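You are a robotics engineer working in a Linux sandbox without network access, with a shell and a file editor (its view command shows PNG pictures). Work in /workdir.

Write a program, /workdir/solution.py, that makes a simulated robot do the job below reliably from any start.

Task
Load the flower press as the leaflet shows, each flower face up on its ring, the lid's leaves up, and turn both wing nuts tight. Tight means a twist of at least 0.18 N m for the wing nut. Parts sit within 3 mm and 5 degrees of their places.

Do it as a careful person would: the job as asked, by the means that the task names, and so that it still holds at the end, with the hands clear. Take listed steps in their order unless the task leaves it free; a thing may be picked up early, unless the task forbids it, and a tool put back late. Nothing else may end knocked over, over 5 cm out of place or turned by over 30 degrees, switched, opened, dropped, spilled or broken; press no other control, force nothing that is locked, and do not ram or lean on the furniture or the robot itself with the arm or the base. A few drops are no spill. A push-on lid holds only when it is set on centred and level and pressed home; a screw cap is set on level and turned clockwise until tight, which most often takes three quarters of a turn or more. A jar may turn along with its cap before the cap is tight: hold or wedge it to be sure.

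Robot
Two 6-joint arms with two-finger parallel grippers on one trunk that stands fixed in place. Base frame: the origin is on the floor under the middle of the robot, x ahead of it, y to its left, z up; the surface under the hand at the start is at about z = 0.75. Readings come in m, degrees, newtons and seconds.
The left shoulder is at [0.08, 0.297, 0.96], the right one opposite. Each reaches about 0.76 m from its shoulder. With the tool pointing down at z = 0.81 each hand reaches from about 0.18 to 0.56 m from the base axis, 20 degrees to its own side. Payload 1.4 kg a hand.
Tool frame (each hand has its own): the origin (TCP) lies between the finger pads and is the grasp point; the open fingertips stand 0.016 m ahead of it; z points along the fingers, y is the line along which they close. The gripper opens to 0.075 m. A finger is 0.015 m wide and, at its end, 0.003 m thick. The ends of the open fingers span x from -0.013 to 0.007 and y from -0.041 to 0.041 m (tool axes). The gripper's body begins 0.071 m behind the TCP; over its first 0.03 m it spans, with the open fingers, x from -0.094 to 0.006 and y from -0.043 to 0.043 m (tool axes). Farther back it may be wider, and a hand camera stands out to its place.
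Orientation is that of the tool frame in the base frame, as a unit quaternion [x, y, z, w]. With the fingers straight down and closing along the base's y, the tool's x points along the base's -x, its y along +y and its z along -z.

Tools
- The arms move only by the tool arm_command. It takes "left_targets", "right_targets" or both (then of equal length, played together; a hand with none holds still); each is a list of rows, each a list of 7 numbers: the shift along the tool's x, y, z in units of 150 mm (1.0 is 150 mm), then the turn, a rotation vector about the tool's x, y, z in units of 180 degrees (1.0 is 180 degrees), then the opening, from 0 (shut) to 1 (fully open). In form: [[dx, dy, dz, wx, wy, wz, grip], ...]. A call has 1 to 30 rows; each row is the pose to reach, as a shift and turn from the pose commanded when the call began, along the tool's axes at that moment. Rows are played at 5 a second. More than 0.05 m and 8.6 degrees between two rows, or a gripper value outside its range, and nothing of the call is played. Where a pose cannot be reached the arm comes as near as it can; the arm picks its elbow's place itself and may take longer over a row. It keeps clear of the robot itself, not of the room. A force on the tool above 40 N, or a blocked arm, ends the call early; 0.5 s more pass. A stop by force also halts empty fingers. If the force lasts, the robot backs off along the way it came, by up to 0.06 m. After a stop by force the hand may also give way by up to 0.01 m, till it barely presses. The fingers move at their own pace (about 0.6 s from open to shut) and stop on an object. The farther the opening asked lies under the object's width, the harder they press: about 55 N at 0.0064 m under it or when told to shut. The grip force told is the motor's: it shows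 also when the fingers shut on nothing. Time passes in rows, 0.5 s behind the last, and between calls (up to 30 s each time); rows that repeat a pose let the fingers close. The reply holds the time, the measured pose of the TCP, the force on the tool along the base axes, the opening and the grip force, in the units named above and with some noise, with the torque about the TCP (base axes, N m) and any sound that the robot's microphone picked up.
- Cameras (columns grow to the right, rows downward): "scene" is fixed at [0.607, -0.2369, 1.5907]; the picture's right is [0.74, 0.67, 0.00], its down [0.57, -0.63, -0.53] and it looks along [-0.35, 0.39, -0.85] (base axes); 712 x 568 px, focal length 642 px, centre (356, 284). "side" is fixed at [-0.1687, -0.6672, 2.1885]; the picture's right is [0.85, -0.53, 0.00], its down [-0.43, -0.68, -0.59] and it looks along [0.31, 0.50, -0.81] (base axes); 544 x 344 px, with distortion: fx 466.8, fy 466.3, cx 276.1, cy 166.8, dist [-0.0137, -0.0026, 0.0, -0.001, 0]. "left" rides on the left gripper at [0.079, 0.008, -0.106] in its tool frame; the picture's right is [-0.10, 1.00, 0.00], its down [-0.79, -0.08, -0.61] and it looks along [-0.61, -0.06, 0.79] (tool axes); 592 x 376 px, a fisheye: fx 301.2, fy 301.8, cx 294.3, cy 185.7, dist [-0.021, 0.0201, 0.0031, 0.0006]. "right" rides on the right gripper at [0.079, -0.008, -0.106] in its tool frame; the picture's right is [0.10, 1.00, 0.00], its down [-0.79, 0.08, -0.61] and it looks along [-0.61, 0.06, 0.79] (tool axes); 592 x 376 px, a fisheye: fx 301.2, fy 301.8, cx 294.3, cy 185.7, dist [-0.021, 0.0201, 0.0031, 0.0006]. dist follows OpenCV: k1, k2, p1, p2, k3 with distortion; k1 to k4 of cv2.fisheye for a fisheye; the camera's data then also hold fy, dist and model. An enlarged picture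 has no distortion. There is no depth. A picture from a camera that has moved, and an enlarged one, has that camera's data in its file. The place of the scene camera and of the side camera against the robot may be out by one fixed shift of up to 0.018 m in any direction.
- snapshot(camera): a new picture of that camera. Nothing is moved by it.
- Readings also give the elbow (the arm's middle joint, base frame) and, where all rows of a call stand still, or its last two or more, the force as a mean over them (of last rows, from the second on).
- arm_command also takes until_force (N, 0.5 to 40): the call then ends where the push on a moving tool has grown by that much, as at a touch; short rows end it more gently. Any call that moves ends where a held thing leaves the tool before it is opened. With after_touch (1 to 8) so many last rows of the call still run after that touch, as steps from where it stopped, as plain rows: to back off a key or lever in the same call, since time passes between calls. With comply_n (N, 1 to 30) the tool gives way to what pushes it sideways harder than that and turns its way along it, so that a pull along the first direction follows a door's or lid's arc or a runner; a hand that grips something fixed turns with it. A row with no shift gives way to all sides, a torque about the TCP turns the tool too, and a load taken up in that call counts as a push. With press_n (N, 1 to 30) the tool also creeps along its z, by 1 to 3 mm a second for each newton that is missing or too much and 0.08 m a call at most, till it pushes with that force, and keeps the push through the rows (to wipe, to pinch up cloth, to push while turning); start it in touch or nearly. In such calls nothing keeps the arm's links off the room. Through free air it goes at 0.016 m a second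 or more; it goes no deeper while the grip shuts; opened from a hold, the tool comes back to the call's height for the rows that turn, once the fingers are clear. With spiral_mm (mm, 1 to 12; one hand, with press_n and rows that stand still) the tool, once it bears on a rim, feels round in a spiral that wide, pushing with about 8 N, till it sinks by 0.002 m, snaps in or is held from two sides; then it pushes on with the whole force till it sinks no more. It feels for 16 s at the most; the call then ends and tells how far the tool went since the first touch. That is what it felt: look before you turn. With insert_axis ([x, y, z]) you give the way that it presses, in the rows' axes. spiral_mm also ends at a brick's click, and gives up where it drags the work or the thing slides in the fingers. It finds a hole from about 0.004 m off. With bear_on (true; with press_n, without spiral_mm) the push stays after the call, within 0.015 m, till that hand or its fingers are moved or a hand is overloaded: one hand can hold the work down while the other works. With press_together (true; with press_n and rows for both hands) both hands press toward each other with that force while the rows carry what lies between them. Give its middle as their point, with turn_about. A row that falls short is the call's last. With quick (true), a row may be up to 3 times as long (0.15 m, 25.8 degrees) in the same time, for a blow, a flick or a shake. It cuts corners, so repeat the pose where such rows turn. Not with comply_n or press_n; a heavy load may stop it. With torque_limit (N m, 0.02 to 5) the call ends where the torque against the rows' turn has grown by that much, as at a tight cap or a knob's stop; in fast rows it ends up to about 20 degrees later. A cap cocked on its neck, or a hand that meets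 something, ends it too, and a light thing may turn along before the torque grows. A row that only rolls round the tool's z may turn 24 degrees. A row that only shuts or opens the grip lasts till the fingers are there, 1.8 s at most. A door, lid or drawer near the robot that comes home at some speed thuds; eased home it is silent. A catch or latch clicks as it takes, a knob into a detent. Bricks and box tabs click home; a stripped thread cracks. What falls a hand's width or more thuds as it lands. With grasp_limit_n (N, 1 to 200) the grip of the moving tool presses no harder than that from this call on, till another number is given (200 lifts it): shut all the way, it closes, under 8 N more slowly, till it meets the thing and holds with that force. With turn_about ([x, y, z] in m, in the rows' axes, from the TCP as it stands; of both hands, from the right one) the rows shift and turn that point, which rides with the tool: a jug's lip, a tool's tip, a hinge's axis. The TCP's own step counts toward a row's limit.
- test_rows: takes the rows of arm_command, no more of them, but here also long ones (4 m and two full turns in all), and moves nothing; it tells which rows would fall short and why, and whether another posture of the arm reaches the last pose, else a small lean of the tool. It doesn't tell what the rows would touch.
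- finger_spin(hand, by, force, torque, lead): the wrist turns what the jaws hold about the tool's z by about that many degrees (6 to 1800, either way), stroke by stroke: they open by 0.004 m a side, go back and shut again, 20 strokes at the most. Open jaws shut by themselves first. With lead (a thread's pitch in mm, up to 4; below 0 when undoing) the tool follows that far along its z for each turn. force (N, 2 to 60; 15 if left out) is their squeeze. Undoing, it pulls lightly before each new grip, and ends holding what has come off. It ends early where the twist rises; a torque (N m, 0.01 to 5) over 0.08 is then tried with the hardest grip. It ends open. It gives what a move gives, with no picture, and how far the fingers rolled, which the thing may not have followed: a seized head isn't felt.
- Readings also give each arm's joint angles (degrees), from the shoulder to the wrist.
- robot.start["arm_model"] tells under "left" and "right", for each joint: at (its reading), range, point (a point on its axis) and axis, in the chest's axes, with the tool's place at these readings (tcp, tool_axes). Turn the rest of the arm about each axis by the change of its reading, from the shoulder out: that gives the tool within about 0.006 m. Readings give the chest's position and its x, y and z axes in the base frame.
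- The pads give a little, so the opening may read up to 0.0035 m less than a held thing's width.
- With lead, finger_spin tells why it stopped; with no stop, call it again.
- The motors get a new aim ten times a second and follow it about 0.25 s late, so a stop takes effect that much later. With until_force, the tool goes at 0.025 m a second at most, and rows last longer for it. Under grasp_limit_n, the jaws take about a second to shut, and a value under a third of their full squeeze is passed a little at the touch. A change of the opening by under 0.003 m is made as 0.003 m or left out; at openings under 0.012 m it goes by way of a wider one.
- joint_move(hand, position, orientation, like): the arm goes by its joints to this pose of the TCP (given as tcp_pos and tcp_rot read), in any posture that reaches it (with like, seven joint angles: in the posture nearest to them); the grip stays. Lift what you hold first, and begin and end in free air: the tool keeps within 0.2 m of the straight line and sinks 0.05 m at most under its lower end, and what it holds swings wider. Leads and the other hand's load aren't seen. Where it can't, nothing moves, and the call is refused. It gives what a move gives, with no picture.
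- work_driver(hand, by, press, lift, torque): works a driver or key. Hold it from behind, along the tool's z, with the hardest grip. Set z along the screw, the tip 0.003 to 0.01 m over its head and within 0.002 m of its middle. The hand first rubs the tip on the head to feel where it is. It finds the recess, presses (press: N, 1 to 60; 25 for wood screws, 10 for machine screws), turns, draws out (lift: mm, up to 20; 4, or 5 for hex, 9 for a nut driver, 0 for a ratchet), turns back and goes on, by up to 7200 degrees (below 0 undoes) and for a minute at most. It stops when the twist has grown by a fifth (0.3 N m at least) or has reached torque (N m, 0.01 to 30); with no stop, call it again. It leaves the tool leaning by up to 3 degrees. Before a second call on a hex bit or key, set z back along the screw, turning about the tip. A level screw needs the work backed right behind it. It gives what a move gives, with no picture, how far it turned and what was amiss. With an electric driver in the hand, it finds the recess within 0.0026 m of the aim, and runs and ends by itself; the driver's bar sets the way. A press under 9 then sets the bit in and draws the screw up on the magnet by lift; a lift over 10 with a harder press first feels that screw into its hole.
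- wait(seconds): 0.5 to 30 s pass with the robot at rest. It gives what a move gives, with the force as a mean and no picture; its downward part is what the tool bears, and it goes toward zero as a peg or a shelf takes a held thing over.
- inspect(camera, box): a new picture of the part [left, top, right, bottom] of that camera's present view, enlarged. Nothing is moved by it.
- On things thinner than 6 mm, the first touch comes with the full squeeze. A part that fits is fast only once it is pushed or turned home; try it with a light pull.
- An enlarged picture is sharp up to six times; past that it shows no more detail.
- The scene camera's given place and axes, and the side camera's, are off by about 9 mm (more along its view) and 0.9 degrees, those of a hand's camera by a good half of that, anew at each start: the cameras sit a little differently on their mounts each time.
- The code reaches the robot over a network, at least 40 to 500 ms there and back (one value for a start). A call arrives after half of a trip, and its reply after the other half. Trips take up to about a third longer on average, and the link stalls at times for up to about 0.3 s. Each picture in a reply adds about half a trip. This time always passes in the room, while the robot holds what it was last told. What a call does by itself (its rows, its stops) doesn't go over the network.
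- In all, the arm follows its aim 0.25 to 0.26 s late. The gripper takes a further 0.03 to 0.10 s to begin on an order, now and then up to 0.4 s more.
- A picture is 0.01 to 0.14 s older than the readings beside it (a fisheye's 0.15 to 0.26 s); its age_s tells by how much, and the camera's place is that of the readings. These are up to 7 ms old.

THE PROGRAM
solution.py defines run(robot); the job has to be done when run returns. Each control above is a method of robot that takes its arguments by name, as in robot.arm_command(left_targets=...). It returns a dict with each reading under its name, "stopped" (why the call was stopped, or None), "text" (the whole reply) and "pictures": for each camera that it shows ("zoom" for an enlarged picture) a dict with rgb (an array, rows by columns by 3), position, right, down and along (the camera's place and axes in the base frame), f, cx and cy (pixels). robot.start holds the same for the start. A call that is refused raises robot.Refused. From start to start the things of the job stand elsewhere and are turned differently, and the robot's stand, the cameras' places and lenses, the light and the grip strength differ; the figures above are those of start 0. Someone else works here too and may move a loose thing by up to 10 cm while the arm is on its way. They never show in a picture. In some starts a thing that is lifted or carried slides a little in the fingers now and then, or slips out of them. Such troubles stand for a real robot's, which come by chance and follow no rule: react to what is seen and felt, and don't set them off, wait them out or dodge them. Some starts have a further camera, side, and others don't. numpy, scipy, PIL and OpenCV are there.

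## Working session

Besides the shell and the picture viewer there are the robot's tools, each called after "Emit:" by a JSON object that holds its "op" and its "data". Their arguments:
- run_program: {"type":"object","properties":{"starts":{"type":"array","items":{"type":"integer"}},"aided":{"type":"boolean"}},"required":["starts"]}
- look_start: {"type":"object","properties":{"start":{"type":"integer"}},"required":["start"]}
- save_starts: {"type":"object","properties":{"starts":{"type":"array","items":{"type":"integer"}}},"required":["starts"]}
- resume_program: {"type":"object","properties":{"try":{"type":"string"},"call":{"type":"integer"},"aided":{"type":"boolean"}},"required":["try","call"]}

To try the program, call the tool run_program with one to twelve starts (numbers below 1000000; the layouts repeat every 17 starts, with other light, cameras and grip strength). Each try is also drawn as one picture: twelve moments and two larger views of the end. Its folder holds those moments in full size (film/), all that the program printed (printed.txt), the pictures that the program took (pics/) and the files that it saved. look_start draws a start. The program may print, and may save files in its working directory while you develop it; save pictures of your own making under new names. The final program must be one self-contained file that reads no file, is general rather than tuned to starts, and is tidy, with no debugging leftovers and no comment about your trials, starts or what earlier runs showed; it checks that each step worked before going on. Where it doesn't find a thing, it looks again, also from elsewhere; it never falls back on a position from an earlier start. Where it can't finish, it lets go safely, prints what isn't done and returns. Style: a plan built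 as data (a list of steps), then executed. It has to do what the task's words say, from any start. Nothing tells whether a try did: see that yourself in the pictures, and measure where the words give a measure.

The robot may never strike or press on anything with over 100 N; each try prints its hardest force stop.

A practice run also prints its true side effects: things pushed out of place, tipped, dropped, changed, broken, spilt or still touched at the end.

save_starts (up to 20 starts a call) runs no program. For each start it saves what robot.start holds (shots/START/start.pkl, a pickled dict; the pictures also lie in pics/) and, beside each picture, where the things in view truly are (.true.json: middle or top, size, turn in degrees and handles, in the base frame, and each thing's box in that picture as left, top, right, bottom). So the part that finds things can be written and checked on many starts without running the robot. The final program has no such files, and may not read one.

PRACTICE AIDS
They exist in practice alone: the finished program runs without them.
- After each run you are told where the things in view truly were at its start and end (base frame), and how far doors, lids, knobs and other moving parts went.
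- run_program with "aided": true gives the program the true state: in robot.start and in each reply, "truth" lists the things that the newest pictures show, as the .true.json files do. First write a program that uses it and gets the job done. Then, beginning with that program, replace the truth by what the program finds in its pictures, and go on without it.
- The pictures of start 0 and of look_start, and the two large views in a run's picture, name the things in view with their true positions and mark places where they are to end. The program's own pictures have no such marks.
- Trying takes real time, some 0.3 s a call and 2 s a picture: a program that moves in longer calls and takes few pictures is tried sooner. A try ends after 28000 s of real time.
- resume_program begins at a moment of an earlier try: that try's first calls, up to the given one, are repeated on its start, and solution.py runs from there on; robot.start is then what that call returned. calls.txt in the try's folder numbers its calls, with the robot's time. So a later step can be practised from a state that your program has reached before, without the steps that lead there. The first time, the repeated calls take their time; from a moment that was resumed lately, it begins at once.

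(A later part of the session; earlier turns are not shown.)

```bash
cd /workdir && wc -l src/*.py dev/*.py && cat src/a_geometry.py
```

```text
   221 src/a_geometry.py
   264 src/b_edges.py
   192 src/c_arm.py
   160 src/d_things.py
   137 src/f_room.py
   267 src/g_sight.py
   113 src/h_hands.py
   151 src/i_steps.py
    96 dev/base.py
    26 dev/bundle.py
    23 dev/common.py
    25 dev/e1.py
    33 dev/e2.py
    30 dev/e3.py
    19 dev/e4.py
    11 dev/e5.py
    18 dev/e6.py
    88 dev/e7.py
    28 dev/e8.py
    19 dev/e9.py
    30 dev/ed.py
    17 dev/fake.py
    59 dev/hook.py
    23 dev/m1.py
    22 dev/m2.py
    11 dev/m3.py
    43 dev/m4.py
    44 dev/m5.py
    31 dev/m6.py
    30 dev/m7.py
     9 dev/m8.py
    50 dev/m9.py
  1505 dev/press.py
     2 dev/sub.py
    18 dev/t1.py
    37 dev/t10.py
    14 dev/t11.py
    12 dev/t2.py
     8 dev/t3.py
     7 dev/t4.py
    13 dev/t5.py
     7 dev/t6.py
     8 dev/t7.py
    14 dev/t8.py
    25 dev/t9.py
    41 dev/u.py
    21 dev/vis.py
    96 dev/vision.py
  4118 total
"""Loads the flower press as its leaflet shows and turns both wing nuts tight.

The arms' readings are some degrees off, so every picture of a hand camera feeds one filter that
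holds the errors of both arms and the poses of the things. Lengths are in m, angles in degrees.
"""
import contextlib
import functools
import itertools

import cv2
import numpy as np
from scipy import ndimage
from scipy.optimize import least_squares
from scipy.spatial.transform import Rotation

MM = 1e-3
UP = np.array([0.0, 0.0, 1.0])


class Setback(Exception):
    """A step did not come off, but may if it is tried again."""


# ------------------------------------------------------------------------------------- geometry

def turn(axis, angle):
    angle = np.radians(np.asarray(angle, float))
    i, j = (axis + 1) % 3, (axis + 2) % 3
    R = np.zeros(angle.shape + (3, 3))
    R[..., axis, axis] = 1
    R[..., i, i] = R[..., j, j] = np.cos(angle)
    R[..., j, i], R[..., i, j] = np.sin(angle), -np.sin(angle)
    return R


def rx(angle):
    return turn(0, angle)


def ry(angle):
    return turn(1, angle)


def rz(angle):
    return turn(2, angle)


def rot(vector):
    return Rotation.from_rotvec(vector, degrees=True).as_matrix()


def rotvec(R):
    return Rotation.from_matrix(R).as_rotvec(degrees=True)


def vec(x, y, z):
    return np.stack(np.broadcast_arrays(x, y, z), -1).astype(float)


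def norm(v):
    return np.linalg.norm(v, axis=-1)


def unit(v):
    return v / (norm(v)[..., None] + 1e-12)


def wrap(angle, period=360):
    return (angle + period / 2) % period - period / 2


def pose(R=np.eye(3), p=(0, 0, 0)):
    p = np.asarray(p, float)
    T = np.zeros(np.broadcast_shapes(R.shape[:-2], p.shape[:-1]) + (4, 4))
    T[..., :3, :3], T[..., :3, 3], T[..., 3, 3] = R, p, 1
    return T


def shift(x=0.0, y=0.0, z=0.0):
    return pose(p=vec(x, y, z))


def inv(T):
    R = np.swapaxes(T[..., :3, :3], -1, -2)
    return pose(R, -(R @ T[..., :3, 3:])[..., 0])


def apply(T, points):
    moved = np.asarray(points, float) @ np.swapaxes(T[..., :3, :3], -1, -2)
    return moved + (T[..., :3, 3] if np.ndim(points) == 1 else T[..., None, :3, 3])


def twist(v):
    return pose(rot(v[..., 3:]), v[..., :3])


def untwist(T):
    return np.concatenate([T[..., :3, 3], rotvec(T[..., :3, :3])], -1)


def nudged(T, v):
    """T shifted along the world's axes and turned about them, through its own origin."""
    return pose(rot(v[..., 3:]) @ T[..., :3, :3], T[..., :3, 3] + v[..., :3])


def gap(A, B):
    """The nudge that takes A to B."""
    R = B[..., :3, :3] @ np.swapaxes(A[..., :3, :3], -1, -2)
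    return np.concatenate([B[..., :3, 3] - A[..., :3, 3], rotvec(R)], -1)


def yaw_of(T):
    return np.degrees(np.arctan2(T[..., 1, 0], T[..., 0, 0]))


def lean_of(T):
    return np.degrees(np.arccos(np.clip(T[..., 2, 2], -1, 1)))


def grid(*axes):
    """Every combination of the values, as one array for each axis."""
    return np.array(list(itertools.product(*axes)), float).T


def on_level(camera, rays, height):
    """Where the camera's rays meet the level plane at this height."""
    rays = rays @ camera[:3, :3].T
    return camera[:3, 3] + rays * (camera[2, 3] - height) / np.maximum(-rays[..., 2:], 0.02)


DOWN = np.diag([-1.0, 1.0, -1.0])


def hand(p, heading=0.0, tilt=0.0, roll=0.0):
    """A tool pose. The camera looks toward the heading, and a tilt points the fingers that way."""
    return pose(rz(heading) @ DOWN @ ry(-np.asarray(tilt)) @ rx(roll), p)


# ----------------------------------------------------------------------------------- kinematics

SHOULDER, UPPER_ARM, FOREARM, FOREARM_BEND, WRIST_LINK = 0.02, 0.264, 0.2523, 13.76, 0.074
WRIST_TO_TCP = np.array([0.044, 0, 0.1663])
JOINT_RANGE = np.array([[-110, -80, 22, -88, -88, -118], [110, 118, 172, 88, 88, 118]])


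def forward(q):
    """The tool's pose against the shoulder."""
    links = np.radians(np.cumsum(q[..., 1:4], -1) - [0, FOREARM_BEND, 0])
    lengths = np.array([UPPER_ARM, FOREARM, WRIST_LINK])
    wrist = vec(SHOULDER + np.sin(links) @ lengths, 0, np.cos(links) @ lengths)
    R = ry(q[..., 1:4].sum(-1) - 180) @ rx(q[..., 4]) @ rz(q[..., 5]) @ DOWN
    return pose(rz(q[..., 0])) @ pose(R, wrist + R @ WRIST_TO_TCP)


def inverse(T):
    """The joint angles, elbow up. Beyond the arm's reach the elbow comes out straight."""
    wrist = apply(T, -WRIST_TO_TCP)
    swing = np.degrees(np.arctan2(wrist[..., 1], wrist[..., 0]))
    M = rz(-swing) @ T[..., :3, :3] @ DOWN
    pitch = np.arctan2(M[..., 0, 2], M[..., 2, 2])
    r = norm(wrist[..., :2]) - SHOULDER + WRIST_LINK * np.sin(pitch)
    z = wrist[..., 2] + WRIST_LINK * np.cos(pitch)
    cosine = (r * r + z * z - UPPER_ARM ** 2 - FOREARM ** 2) / (2 * UPPER_ARM * FOREARM)
    bend = np.arccos(np.clip(cosine, -1, 1))
    upper = np.arctan2(r, z) - np.arctan2(FOREARM * np.sin(bend),
                                          UPPER_ARM + FOREARM * np.cos(bend))
    elbow = bend + np.radians(FOREARM_BEND)
    rest = [upper, elbow, np.pi + pitch - upper - elbow, np.arcsin(np.clip(-M[..., 1, 2], -1, 1)),
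            np.arctan2(M[..., 1, 0], M[..., 1, 1])]
    return np.stack([swing, *np.degrees(rest)], -1)


def droop(q):
    """How far the hand's weight bends the wrist joints beyond their readings."""
    pitch, side = np.radians(q[..., 1:4].sum(-1) - 180), np.radians(q[..., 4])
    bent = np.zeros(q.shape)
    bent[..., 3] = -0.75 * np.sin(pitch) * (0.5 + 0.5 * np.cos(side))
    bent[..., 4] = -0.66 * np.sin(side) * np.cos(pitch)
    return bent


class Belief:
    """An extended Kalman filter whose state grows by slots."""

    def __init__(self):
        self.x, self.P = np.zeros(0), np.zeros((0, 0))

    def add(self, mean, spread):
        slot = len(self.x) + np.arange(len(spread))
        self.x, self.P = np.pad(self.x, (0, len(slot))), np.pad(self.P, (0, len(slot)))
        self.reset(slot, mean, spread)
        return slot

    def reset(self, slot, mean, spread):
        self.P[slot], self.P[:, slot] = 0, 0
        self.x[slot], self.P[slot, slot] = mean, np.square(spread)

    def linearise(self, slot, model, x):
        values = model(x[slot] + 1e-6 * np.vstack([np.zeros(len(slot)), np.eye(len(slot))]))
        return values[0], (values[1:] - values[0]).T / 1e-6

    def covariance(self, slot, model):
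        J = self.linearise(slot, model, self.x)[1]
        return J @ self.P[np.ix_(slot, slot)] @ J.T

    def update(self, slot, residual, noise, gate=np.inf):
        """Brings the residual toward zero, unless that is too much of a surprise."""
        x = self.x
        for _ in range(3):
            r, J = self.linearise(slot, residual, x)
            r = r - J @ (x - self.x)[slot]
            cross = self.P[:, slot] @ J.T
            weight = np.linalg.inv(J @ cross[slot] + noise)
            x = self.x - cross @ weight @ r
        self.surprise = r @ weight @ r
        if self.surprise > gate:
            return False
        P = self.P - cross @ weight @ cross.T
        self.x, self.P = x, (P + P.T) / 2
        return True
```

```bash
cd /workdir && cat src/b_edges.py src/c_arm.py
```

```text
# ------------------------------------------------------------------------ edge models of things
# A model maps the eye's place to the edge points seen from there: point, tangent, kind, weight.

OUTLINE, MARK, STROKE = 0, 1, 2
STUD = 79.3 * MM
RING = 44.1 * MM
STUD_HEIGHT = 34 * MM


def segment(a, b, count, kind=OUTLINE):
    a, b = np.asarray(a, float), np.asarray(b, float)
    points = a + (b - a) * ((np.arange(count) + 0.5) / count)[:, None]
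    return np.column_stack([points, np.tile([*unit(b - a), kind, 1], (count, 1))])


def circle(centre, radius, count, kind=OUTLINE, weight=1.0):
    t = np.arange(count) * 2 * np.pi / count
    return np.column_stack([centre + radius * vec(np.cos(t), np.sin(t), 0),
                            vec(-np.sin(t), np.cos(t), 0), np.tile([kind, weight], (count, 1))])


def slab_edges(eye, top, bottom):
    """The outline of a block that has these corners of its top and of its bottom face."""
    signs = np.array([[-1, -1, 1], [1, -1, 1], [1, 1, 1], [-1, 1, 1]])
    sides = []
    for a, b in zip(signs, np.roll(signs, -1, 0)):
        corner = bottom if np.cross(b - a, UP) @ (eye - a * bottom) > 0 else top
        sides.append(segment(a * corner, b * corner, int(22 * norm((b - a) * top) / top[0])))
    return np.vstack(sides)


def stud_edges(eye, foot_height):
    edges = []
    for foot in vec([-STUD, STUD], 0, foot_height):
        across = 3 * MM * unit(np.cross(UP, eye - foot))
        bare = STUD_HEIGHT - MM - foot_height
        edges += [segment(foot + side, foot + side + UP * bare, int(bare / 0.004) + 1, MARK)
                  for side in (across, -across)]
    return np.vstack(edges)


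def leaf_edges():
    edges = [circle(np.zeros(3), 5.4 * MM, 12, MARK)]
    for sx, sy, x in grid((-1, 1), (-1, 1), (11.3, 24.5, 37.7)).T:
        leaf = (vec([0, 8.6, 11.6, 3], [0, 5.6, 15.7, 10.2], 0) + [x, 0, 0]) * [sx, sy, 1] * MM
        edges += [segment(0.8 * a + 0.2 * b, 0.2 * a + 0.8 * b, 1, MARK)
                  for a, b in zip(leaf, np.roll(leaf, -1, 0))]
    return np.vstack(edges)


HOLES = np.vstack([circle(vec(x, 0, -0.5 * MM), 3.3 * MM, 12, weight=0.5) for x in (-STUD, STUD)])
RINGS = np.vstack([circle(vec(x, 0, 0), 17.8 * MM, 28, STROKE) for x in (-RING, 0, RING)])
LEAVES = leaf_edges()
FINGER = MM * np.array([[6, 23.1, -50], [5.75, 7.36, -11.9], [5.63, 2.66, 14.46],
                        [5.39, 1.72, 15.46], [4.63, 0.2, 15.5], [-5.92, 0.2, 15.3],
                        [-18.4, 0.13, 0.2], [-38.65, 1.5, -22.25]])
FINGERTIP = 15.5 * MM


def finger_edges(width):
    edges = []
    for side in (1, -1):
        line = (FINGER + [0, width / 2, 0]) * [1, side, 1]
        edges += [segment(*piece) for piece in zip(line, line[1:], (14, 12, 3, 3, 8, 8, 10))]
    return np.vstack(edges)


# ------------------------------------------------------------------------------------- pictures

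def slopes(colours):
    """The products of a picture's slopes along its two axes, summed over the colours."""
    x, y = (cv2.Sobel(colours, -1, *order, scale=1 / 8) for order in ((1, 0), (0, 1)))
    return (x * x).sum(-1), (x * y).sum(-1), (y * y).sum(-1)


class Picture:
    """An enlarged, and so undistorted, picture of a hand camera."""

    def __init__(self, data):
        self.rgb, self.f = data["rgb"], data["f"]
        self.centre = np.array([data["cx"], data["cy"]]) - 0.5
        axes = np.column_stack([data["right"], data["down"], data["along"]])
        self.told = pose(Rotation.from_matrix(axes).as_matrix(), data["position"])
        log = np.log(cv2.GaussianBlur(self.rgb.astype(np.float32), (0, 0), 0.7) + 12)
        self.colour = np.dstack([log.mean(2), 1.5 * (log[..., 0] - log[..., 1]),
                                 1.5 * (log[..., 1] - log[..., 2])])
        self.hidden = np.zeros(self.rgb.shape[:2], np.uint8)

    def pixel(self, points):
        return self.f * points[..., :2] / np.maximum(points[..., 2:], 1e-3) + self.centre

    def ray(self, pixels):
        offset = (pixels - self.centre) / self.f
        return unit(vec(offset[..., 0], offset[..., 1], 1))

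    def sample(self, image, pixels, mode=cv2.INTER_LINEAR):
        flat = np.float32(pixels).reshape(-1, pixels.shape[-2], 2)
        values = cv2.remap(image, flat, None, mode, borderMode=cv2.BORDER_REPLICATE)
        return values.reshape(pixels.shape[:-1] + image.shape[2:])

    def sees(self, pixels):
        inside = ((pixels >= 3) & (pixels < np.array(self.hidden.shape[::-1]) - 4)).all(-1)
        return inside & (self.sample(self.hidden, pixels, cv2.INTER_NEAREST) == 0)

    def hide(self, points, rim=3):
        """Marks the convex hull of these points (camera frame) as not to be used."""
        hull = cv2.convexHull(np.int32(np.clip(self.pixel(points).round(), -2e4, 2e4)))
        cv2.fillConvexPoly(self.hidden, hull, 1)
        cv2.polylines(self.hidden, [hull], True, 1, 2 * rim)

    def hide_fingers(self, mount, width):
        back = [[-0.06, 0.003, -0.04], [0.006, 0.003, -0.06], [0.006, 0.027, -0.06]]
        for side in (1, -1):
            finger = (np.vstack([FINGER, back]) + [0, width / 2, 0]) * [1, side, 1]
            self.hide(apply(inv(mount), finger))
        self.hide(apply(inv(mount), grid([0.006], (-0.09, 0.09), (-0.053, -0.13)).T))

    def board_mask(self):
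        blueness = cv2.blur(-self.colour[..., 1] - self.colour[..., 2], (3, 3))
        blueness[self.hidden > 0] = -1
        typical = np.median(blueness[blueness > min(0.1, np.percentile(blueness, 95))])
        patches, count = ndimage.label(ndimage.binary_opening(blueness > 0.5 * typical - 0.1,
                                                              iterations=2))
        areas = np.bincount(patches.ravel())
        areas[0] = 0
        return (areas > 0.1 * areas.max())[patches]

    def board_colour(self):
        return np.median(self.colour[self.board_mask()][::7], 0)

    def flattened(self, plane, half_x, half_y, cell):
        """The picture laid on a plane: places in it, colours against the board's, and cover."""
        places = vec(*np.meshgrid(np.arange(-half_x, half_x, cell),
                                  np.arange(-half_y, half_y, cell), indexing="ij"), 0)
        points = apply(plane, places)
        pixels = self.pixel(points)
        colours = self.sample(self.colour, pixels) - self.board_colour
        return places, colours, self.sees(pixels) & (points[..., 2] > 0.02)

    def rosette(self, plane, colour, half_x, half_y, cell):
        """The place on a plane of a ring of petals of this colour, if there is one."""
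        places, colours, covered = self.flattened(plane, half_x, half_y, cell)
        petal = covered * (norm((colours - colour)[..., 1:] / [0.45, 0.55]) < 1)
        size = int(0.021 / cell)
        radius = cell * np.hypot(*np.mgrid[-size:size + 1, -size:size + 1])

        def share(inner, outer):
            ring = np.float32((radius >= inner) & (radius < outer))
            count, cover = (cv2.filter2D(np.float32(image), -1, ring, borderType=0)
                            for image in (petal, covered))
            return count / np.maximum(cover, 0.4 * ring.sum())

        score = share(0.005, 0.0145) - share(0.0145, 0.02) - 0.3 * share(0, 0.0045)
        if score.max() < 0.35:
            return None
        peak = places[np.unravel_index(score.argmax(), score.shape)]
        return places[(score > score.max() - 0.03) & (norm(places - peak) < 0.004)].mean(0)

    def project(self, T, edges):
        """The edge points of a model at T: their places in the camera, pixels and normals."""
        points = apply(T, edges[:, :3])
        pixels = self.pixel(points)
        ahead = self.pixel(points + 1e-4 * edges[:, 3:6] @ T[:3, :3].T)
        return points, pixels, unit(ahead - pixels)[:, ::-1] * [1, -1]

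    def edge_maps(self, zoom):
        """For each of twelve directions, how clear an edge runs across it, in a shrunken picture."""
        xx, xy, yy = slopes(cv2.resize(self.colour, None, fx=zoom, fy=zoom,
                                       interpolation=cv2.INTER_AREA))
        angles = np.arange(12)[:, None, None] * np.pi / 6
        across = np.sqrt(abs(xx + yy + (xx - yy) * np.cos(angles) + 2 * xy * np.sin(angles)) / 2)
        clear = np.maximum(across - 1.5 * np.roll(across, 6, 0) - 0.008, 0)
        clear = np.float32(clear / (clear + 0.025))
        hidden = cv2.resize(self.hidden, None, fx=zoom, fy=zoom, interpolation=cv2.INTER_AREA)
        return np.where(hidden > 0, np.float32(0.2), clear)

    def search(self, model, guesses, cell, reach):
        """Slides the model at each guess over the picture: the best scores, and the poses there."""
        depth = guesses[:, 2, 3].mean()
        zoom, reach = depth / (cell * self.f), int(reach / cell)
        rim = 2 * reach + 1
        maps = np.pad(self.edge_maps(zoom), [(0, 0), (rim, rim), (rim, rim)], constant_values=0.1)
        windows = np.lib.stride_tricks.sliding_window_view(maps, (rim, rim), (1, 2))
        scores, poses = np.zeros(len(guesses)), guesses.copy()
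        for i, T in enumerate(guesses):
            _, pixels, normals = self.project(T, model(inv(T)[:3, 3]))
            bins = np.round(np.arctan2(normals[:, 1], normals[:, 0]) * 12 / np.pi).astype(int) % 12
            corners = np.int32((pixels + 0.5) * zoom) + rim - reach
            corners = np.clip(corners, 0, np.array(windows.shape[2:0:-1]) - 1)
            weights = 1 / (((normals @ normals.T) ** 8).mean(1) + 0.03)
            score = np.average(windows[bins, corners[:, 1], corners[:, 0]], 0, weights)
            scores[i] = score.max()
            step = np.array(np.unravel_index(score.argmax(), score.shape))[::-1] - reach
            poses[i, :2, 3] += step * cell * T[2, 3] / depth
        return scores, poses

    def crossings(self, pixels, normals, kinds, reach):
        """The edges that cross each normal within reach: their offsets and their strengths."""
        steps = np.arange(-reach - 3, reach + 4.0)
        line = pixels[:, None] + normals[:, None] * steps[:, None]
        along = normals[:, None, ::-1] * [-1.5, 1.5]
        profile = sum(self.sample(self.colour, line + k * along) for k in (-1, 0, 1)) / 3
        light = profile[..., 0]
        stroke = 2 * (np.minimum(light[:, :-4], light[:, 4:]) - light[:, 2:-2])
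        strength = np.where(kinds[:, None] == STROKE, np.maximum(stroke, 0),
                            norm(profile[:, 3:-1] - profile[:, 1:-3]))
        a, b, c = strength[:, :-2], strength[:, 1:-1], strength[:, 2:]
        peak = (b >= a) & (b > c) & (b > 0.05)
        offsets = steps[3:-3] + peak * (a - c) / np.minimum(2 * (a - 2 * b + c), -1e-6)
        return offsets, b * peak


class Fit:
    """Draws an edge model onto the edges of a picture, from a guess of its pose in the camera.

    The spread is the covariance of the guess, and the result's information is that of the edges
    alone, both as twists in the thing's own frame.
    """

    def __init__(self, picture, model, guess, spread, reaches, slop=0.4 * MM):
        self.pose, self.match, self.seen, self.information = guess, 0.0, 0.0, np.zeros((6, 6))
        self.marked, prior = 0.0, np.linalg.inv(spread)
        for reach in reaches:
            edges = model(inv(self.pose)[:3, 3])
            points, pixels, normals = picture.project(self.pose, edges)
            shown = picture.sees(pixels) & (points[:, 2] > 0.02)
            if shown.sum() < 12:
                self.match = self.seen = 0.0
                return
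            edges, pixels, normals = edges[shown], pixels[shown], normals[shown]
            offsets, strength = picture.crossings(pixels, normals, edges[:, 6], reach)
            aims = (pixels * normals).sum(1)[:, None] + offsets
            merit = strength / (strength.max(1, keepdims=True) + 1e-9)
            merit = np.minimum(merit * np.minimum(1, strength / 0.15), 0.7)
            for scale in np.geomspace(0.7 * reach, max(0.5, 0.2 * reach), 4):
                points = apply(self.pose, edges[:, :3])
                misses = aims - (picture.pixel(points) * normals).sum(1)[:, None]
                weights = merit / (1 + (misses / scale) ** 2) ** 2
                best = np.arange(len(edges)), weights.argmax(1)
                misses, weights = misses[best], weights[best] * edges[:, 7]
                slope = np.column_stack([normals, -(normals * points[:, :2]).sum(1) / points[:, 2]])
                slope = slope * (picture.f / points[:, 2:]) @ self.pose[:3, :3]
                J = np.column_stack([slope, np.radians(np.cross(edges[:, :3], slope))])
                self.information = (J.T * weights) @ J
                pull = (J.T * weights) @ misses / scale ** 2
                pull += prior @ untwist(inv(self.pose) @ guess)
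                step = np.linalg.solve(self.information / scale ** 2 + prior, pull)
                self.pose = self.pose @ twist(step)
            self.seen = shown.mean()
            hit = (abs(misses) < 2 * scale + slop * picture.f / points[:, 2]) & (merit[best] > 0.15)
            self.match = hit.mean()
            marks = edges[:, 6] != OUTLINE
            self.marked = hit[marks].mean() if marks.sum() > 6 else 1.0

    @property
    def good(self):
        return self.match > 0.62 and self.marked > 0.45 and self.seen > 0.3


def spread_of(*deviations):
    return np.diag(np.square(deviations))


# ----------------------------------------------------------------------------------------- arms

FULL_OPENING = 0.075
PLAY = [0.5 * MM] * 3 + [0.13] * 3
FRICTION = np.array([0.15, 0.36, 0.2, 0.2, 0.24, 0.2])
GENTLE, MODERATE, FIRM = 6, 25, 200
WIDE_VIEW = [90, 0, 500, 250]
FISHEYE_F, FISHEYE_CENTRE, FISHEYE_SIZE = 301.5, np.array([294, 186]), np.array([592, 376])


def hand_points(opening):
    """Points on the hand and the wrist, in the tool frame."""
    rim = MM * np.array([[6, 25, -55], [6, 8, -12], [6, 3, 15.5], [-6, 3, 15.5], [-20, 4, 0.5],
                         [-50, 8, -34.5], [-100, 12, -52.5], [-40, 25, -55]])
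    outer = np.vstack([np.linspace(a, b, int(norm(b - a) / 0.005) + 2)
                       for a, b in zip(rim, np.roll(rim, -1, 0))])
    finger = np.vstack([outer, outer * [1, 0, 1]]) + [0, opening / 2, 0]
    body = grid(np.linspace(-100, 6, 6), np.linspace(-55, 55, 6), (-55, -110)).T
    camera = grid((45, 92, 104), (-25, 0, 25), (-110, -131))[:, 2:].T
    camera = camera[(camera[:, 0] < 100) | (camera[:, 2] < -120)]
    wrist = grid((-125, -60, 0), (-45, 0, 45), (-150, -195, -240)).T
    return np.vstack([finger, finger * [1, -1, 1], MM * np.vstack([body, camera, wrist])])


def between(A, B, count):
    return nudged(A, np.linspace(0, 1, count)[:, None] * gap(A, B))


def paced(path, stride, swing):
    """Rows along a path that start and end gently, at most this stride and swing apart."""
    steps = gap(path[:-1], path[1:])
    effort = np.maximum(norm(steps[:, :3]) / stride, norm(steps[:, 3:]) / swing) + 1e-9
    count = int(np.ceil(effort.sum() + min(2.0, 0.5 * effort.sum())))
    pace = np.minimum(1, np.minimum(np.arange(1, count + 1), np.arange(count, 0, -1)) / 3)
    at = np.interp(np.cumsum(pace) / pace.sum() * effort.sum(), np.r_[0, np.cumsum(effort)],
                   np.arange(len(path)))
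    index = np.minimum(at.astype(int), len(steps) - 1)
    return nudged(path[index], (at - index)[:, None] * steps[index])


class Arm:
    """One arm. Poses given to it and told by it are true ones, as far as the belief knows."""

    def __init__(self, robot, belief, side):
        self.robot, self.belief, self.side = robot, belief, side
        self.sign = 1 if side == "left" else -1
        axis = robot.start["arm_model"][side]["point"][0]
        self.shoulder = pose(p=np.add(robot.start["chest position"], [axis[0], axis[1], 0]))
        errors = belief.add([0, 0.7, 0.7, 0, 0, 0, 0, 0, 0, 0, -1.3],
                            [0.5, 0.5, 0.5, 4.5, 1.2, 3.5, 0.018, 0.008, 0.006, 0.4, 0.4])
        self.play = belief.add(0, PLAY)
        self.slot = np.r_[errors, self.play]
        along = unit(vec(-0.6091, -0.0597 * self.sign, 0.7908))
        down = unit(np.cross(along, vec(-0.0973 * self.sign, 0.9952, 0)))
        self.told_mount = pose(np.column_stack([np.cross(down, along), down, along]),
                               [0.0796, 0.008 * self.sign, -0.1061])
        self.mount = self.told_mount
        self.note(robot.start)
        self.command, self.command_weight = self.reading, 1.0
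        self.opening = FULL_OPENING
        self.held, self.hold, self.held_width = None, None, 0.0

    def note(self, reply):
        turned = Rotation.from_quat(reply[self.side + "_tcp_rot"]).as_matrix()
        self.reading = pose(turned, reply[self.side + "_tcp_pos"])
        self.width = reply[self.side + "_grip_width"]
        self.force = np.array(reply[self.side + "_contact_force"])
        self.torque = np.array(reply[self.side + "_ft_torque"])

    def foot(self, errors):
        return self.shoulder @ twist(np.concatenate([errors[..., 6:11], 0 * errors[..., :1]], -1))

    def true_pose(self, errors):
        q = inverse(inv(self.shoulder) @ self.reading)
        return self.foot(errors) @ forward(q + errors[..., :6] + droop(q)) @ twist(errors[..., 11:])

    @property
    def pose(self):
        return self.true_pose(self.belief.x[self.slot])

    @property
    def camera(self):
        return self.pose @ self.mount

    def joints(self, T):
        """The joint readings at which the tool truly is at T."""
        errors = self.belief.x[self.slot]
        q = inverse(inv(self.foot(errors)) @ T @ inv(twist(errors[11:]))) - errors[:6]
        return q - droop(q)

    def slack(self, T):
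        """How many degrees the nearest joint is from its limit; below 0, T is out of reach."""
        q = self.joints(T)
        return np.minimum(q - JOINT_RANGE[0], JOINT_RANGE[1] - q).min(-1)

    def blocks(self):
        """Middles and sizes of boxes that hold the hand, in the tool frame."""
        width = self.width / MM
        return MM * np.array([[[-7, 0, -5], [26, 16 + width, 42]],
                              [[-30, 0, -40], [72, 50 + width, 30]],
                              [[-47, 0, -82], [106, 110, 56]], [[52, 0, -120], [104, 50, 34]],
                              [[-62, 0, -190], [125, 90, 160]]])

    def send(self, commands, **options):
        """Plays command poses, as many calls as it takes. Returns why it was stopped, if it was."""
        grip = float(np.clip(self.opening / FULL_OPENING, 0, 1))
        while len(commands):
            rows = untwist(inv(self.command) @ commands[:30])
            rows = rows[:max(1, np.cumprod(norm(rows[:, 3:]) < 170).sum())]
            targets = [[*row[:3] / 0.15, *row[3:] / 180, grip] for row in rows]
            reply = self.robot.arm_command(**{self.side + "_targets": np.array(targets).tolist()},
                                           **options)
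            self.note(reply)
            self.command, commands = commands[len(rows) - 1], commands[len(rows):]
            if reply["stopped"]:
                self.command, self.command_weight = self.reading, 0.3
            if self.held and self.width < 0.4 * self.held_width:
                thing, self.held = self.held, None
                thing.lose(self.pose @ self.hold)
                raise Setback(f"the {thing.name} has slipped out of the fingers")
            if reply["stopped"]:
                return reply["stopped"]
        return None

    def follow(self, rows, **options):
        """Moves through true poses. Each joint is aimed ahead of its place by its friction."""
        now, aimed = inverse(inv(self.shoulder) @ np.array([self.reading, self.command]))
        lead = np.clip(aimed - now, -2.5 * FRICTION, 2.5 * FRICTION)
        joints, commands = self.joints(rows), []
        for q, step in zip(joints, np.diff(joints, axis=0, prepend=[now])):
            way = np.sign(step)
            lead = lead + way * np.clip(FRICTION - way * lead, 0, 3 * abs(step))
            commands.append(self.shoulder @ forward(q + lead))
        return self.send(np.array(commands), **options)

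    def sweep(self, path):
        """A long move through free air. Its miss tells how well the commanded pose is known."""
        pace = (0.04, 7.0) if self.held else (0.065, 14.0)
        stopped = self.follow(paced(path, *pace), quick=not self.held)
        if stopped:
            raise Setback(f"the {self.side} arm was stopped on its way: {stopped}")
        self.command_weight = min(self.command_weight + 1, 6)
        self.command = nudged(self.command, gap(path[-1], self.pose) / self.command_weight)

    def slide(self, T, stride=0.01, **options):
        """A short straight move."""
        rows = paced(between(self.pose, T, 6), stride, 4.0)
        return self.follow(rows if len(rows) > 4 else between(self.pose, T, 5)[1:], **options)

    def settle(self, T, across=MM, upright=2 * MM):
        """Goes to T, and again while the joints' sticking leaves the tool too far from it."""
        for attempt in range(9):
            miss, bound = gap(self.pose, T), 1 + attempt / 8
            if (norm(miss[:2]) < across * bound and abs(miss[2]) < upright * bound
                    and norm(miss[3:]) < (0.25 + 0.2 * across / MM) * bound):
                break
            self.slide(T, 0.004)

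    def grip(self, opening, force=None):
        self.opening = opening
        self.send(np.array([self.command] * 2), **({"grasp_limit_n": force} if force else {}))

    def picture(self, around=None, radius=None):
        """The wide view, or a closer one of the ball of this radius around a point."""
        box = WIDE_VIEW
        if around is not None:
            point = apply(inv(self.camera), around)
            middle = FISHEYE_CENTRE + FISHEYE_F * np.arccos(unit(point)[2]) * unit(point[:2])
            half = np.clip(FISHEYE_F * np.arctan(radius / norm(point)), 50, 180)
            middle = np.clip(middle, half, FISHEYE_SIZE - half)
            box = np.r_[middle - half, middle + half].astype(int).tolist()
        picture = Picture(self.robot.inspect(camera=self.side, box=box)["pictures"]["zoom"])
        self.reading = picture.told @ inv(self.told_mount)
        self.belief.reset(self.play, 0, PLAY)
        picture.hide_fingers(self.mount, self.width)
        return picture

    def hide_load(self, picture):
        if self.held:
            picture.hide(apply(inv(self.mount) @ self.hold, self.held.points()), rim=6)

    def find_mount(self, picture):
        """Finds where the camera sits on the hand, from the outline of the fingers."""
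        hidden, picture.hidden = picture.hidden, 0 * picture.hidden
        fit = Fit(picture, lambda eye: finger_edges(self.width), inv(self.told_mount),
                  spread_of(*[0.005] * 3, *[0.23] * 3), (30, 20, 12, 8, 5, 3, 2))
        if fit.match > 0.5:
            self.mount = inv(fit.pose)
        picture.hide_fingers(self.mount, self.width)
        return fit.match
```

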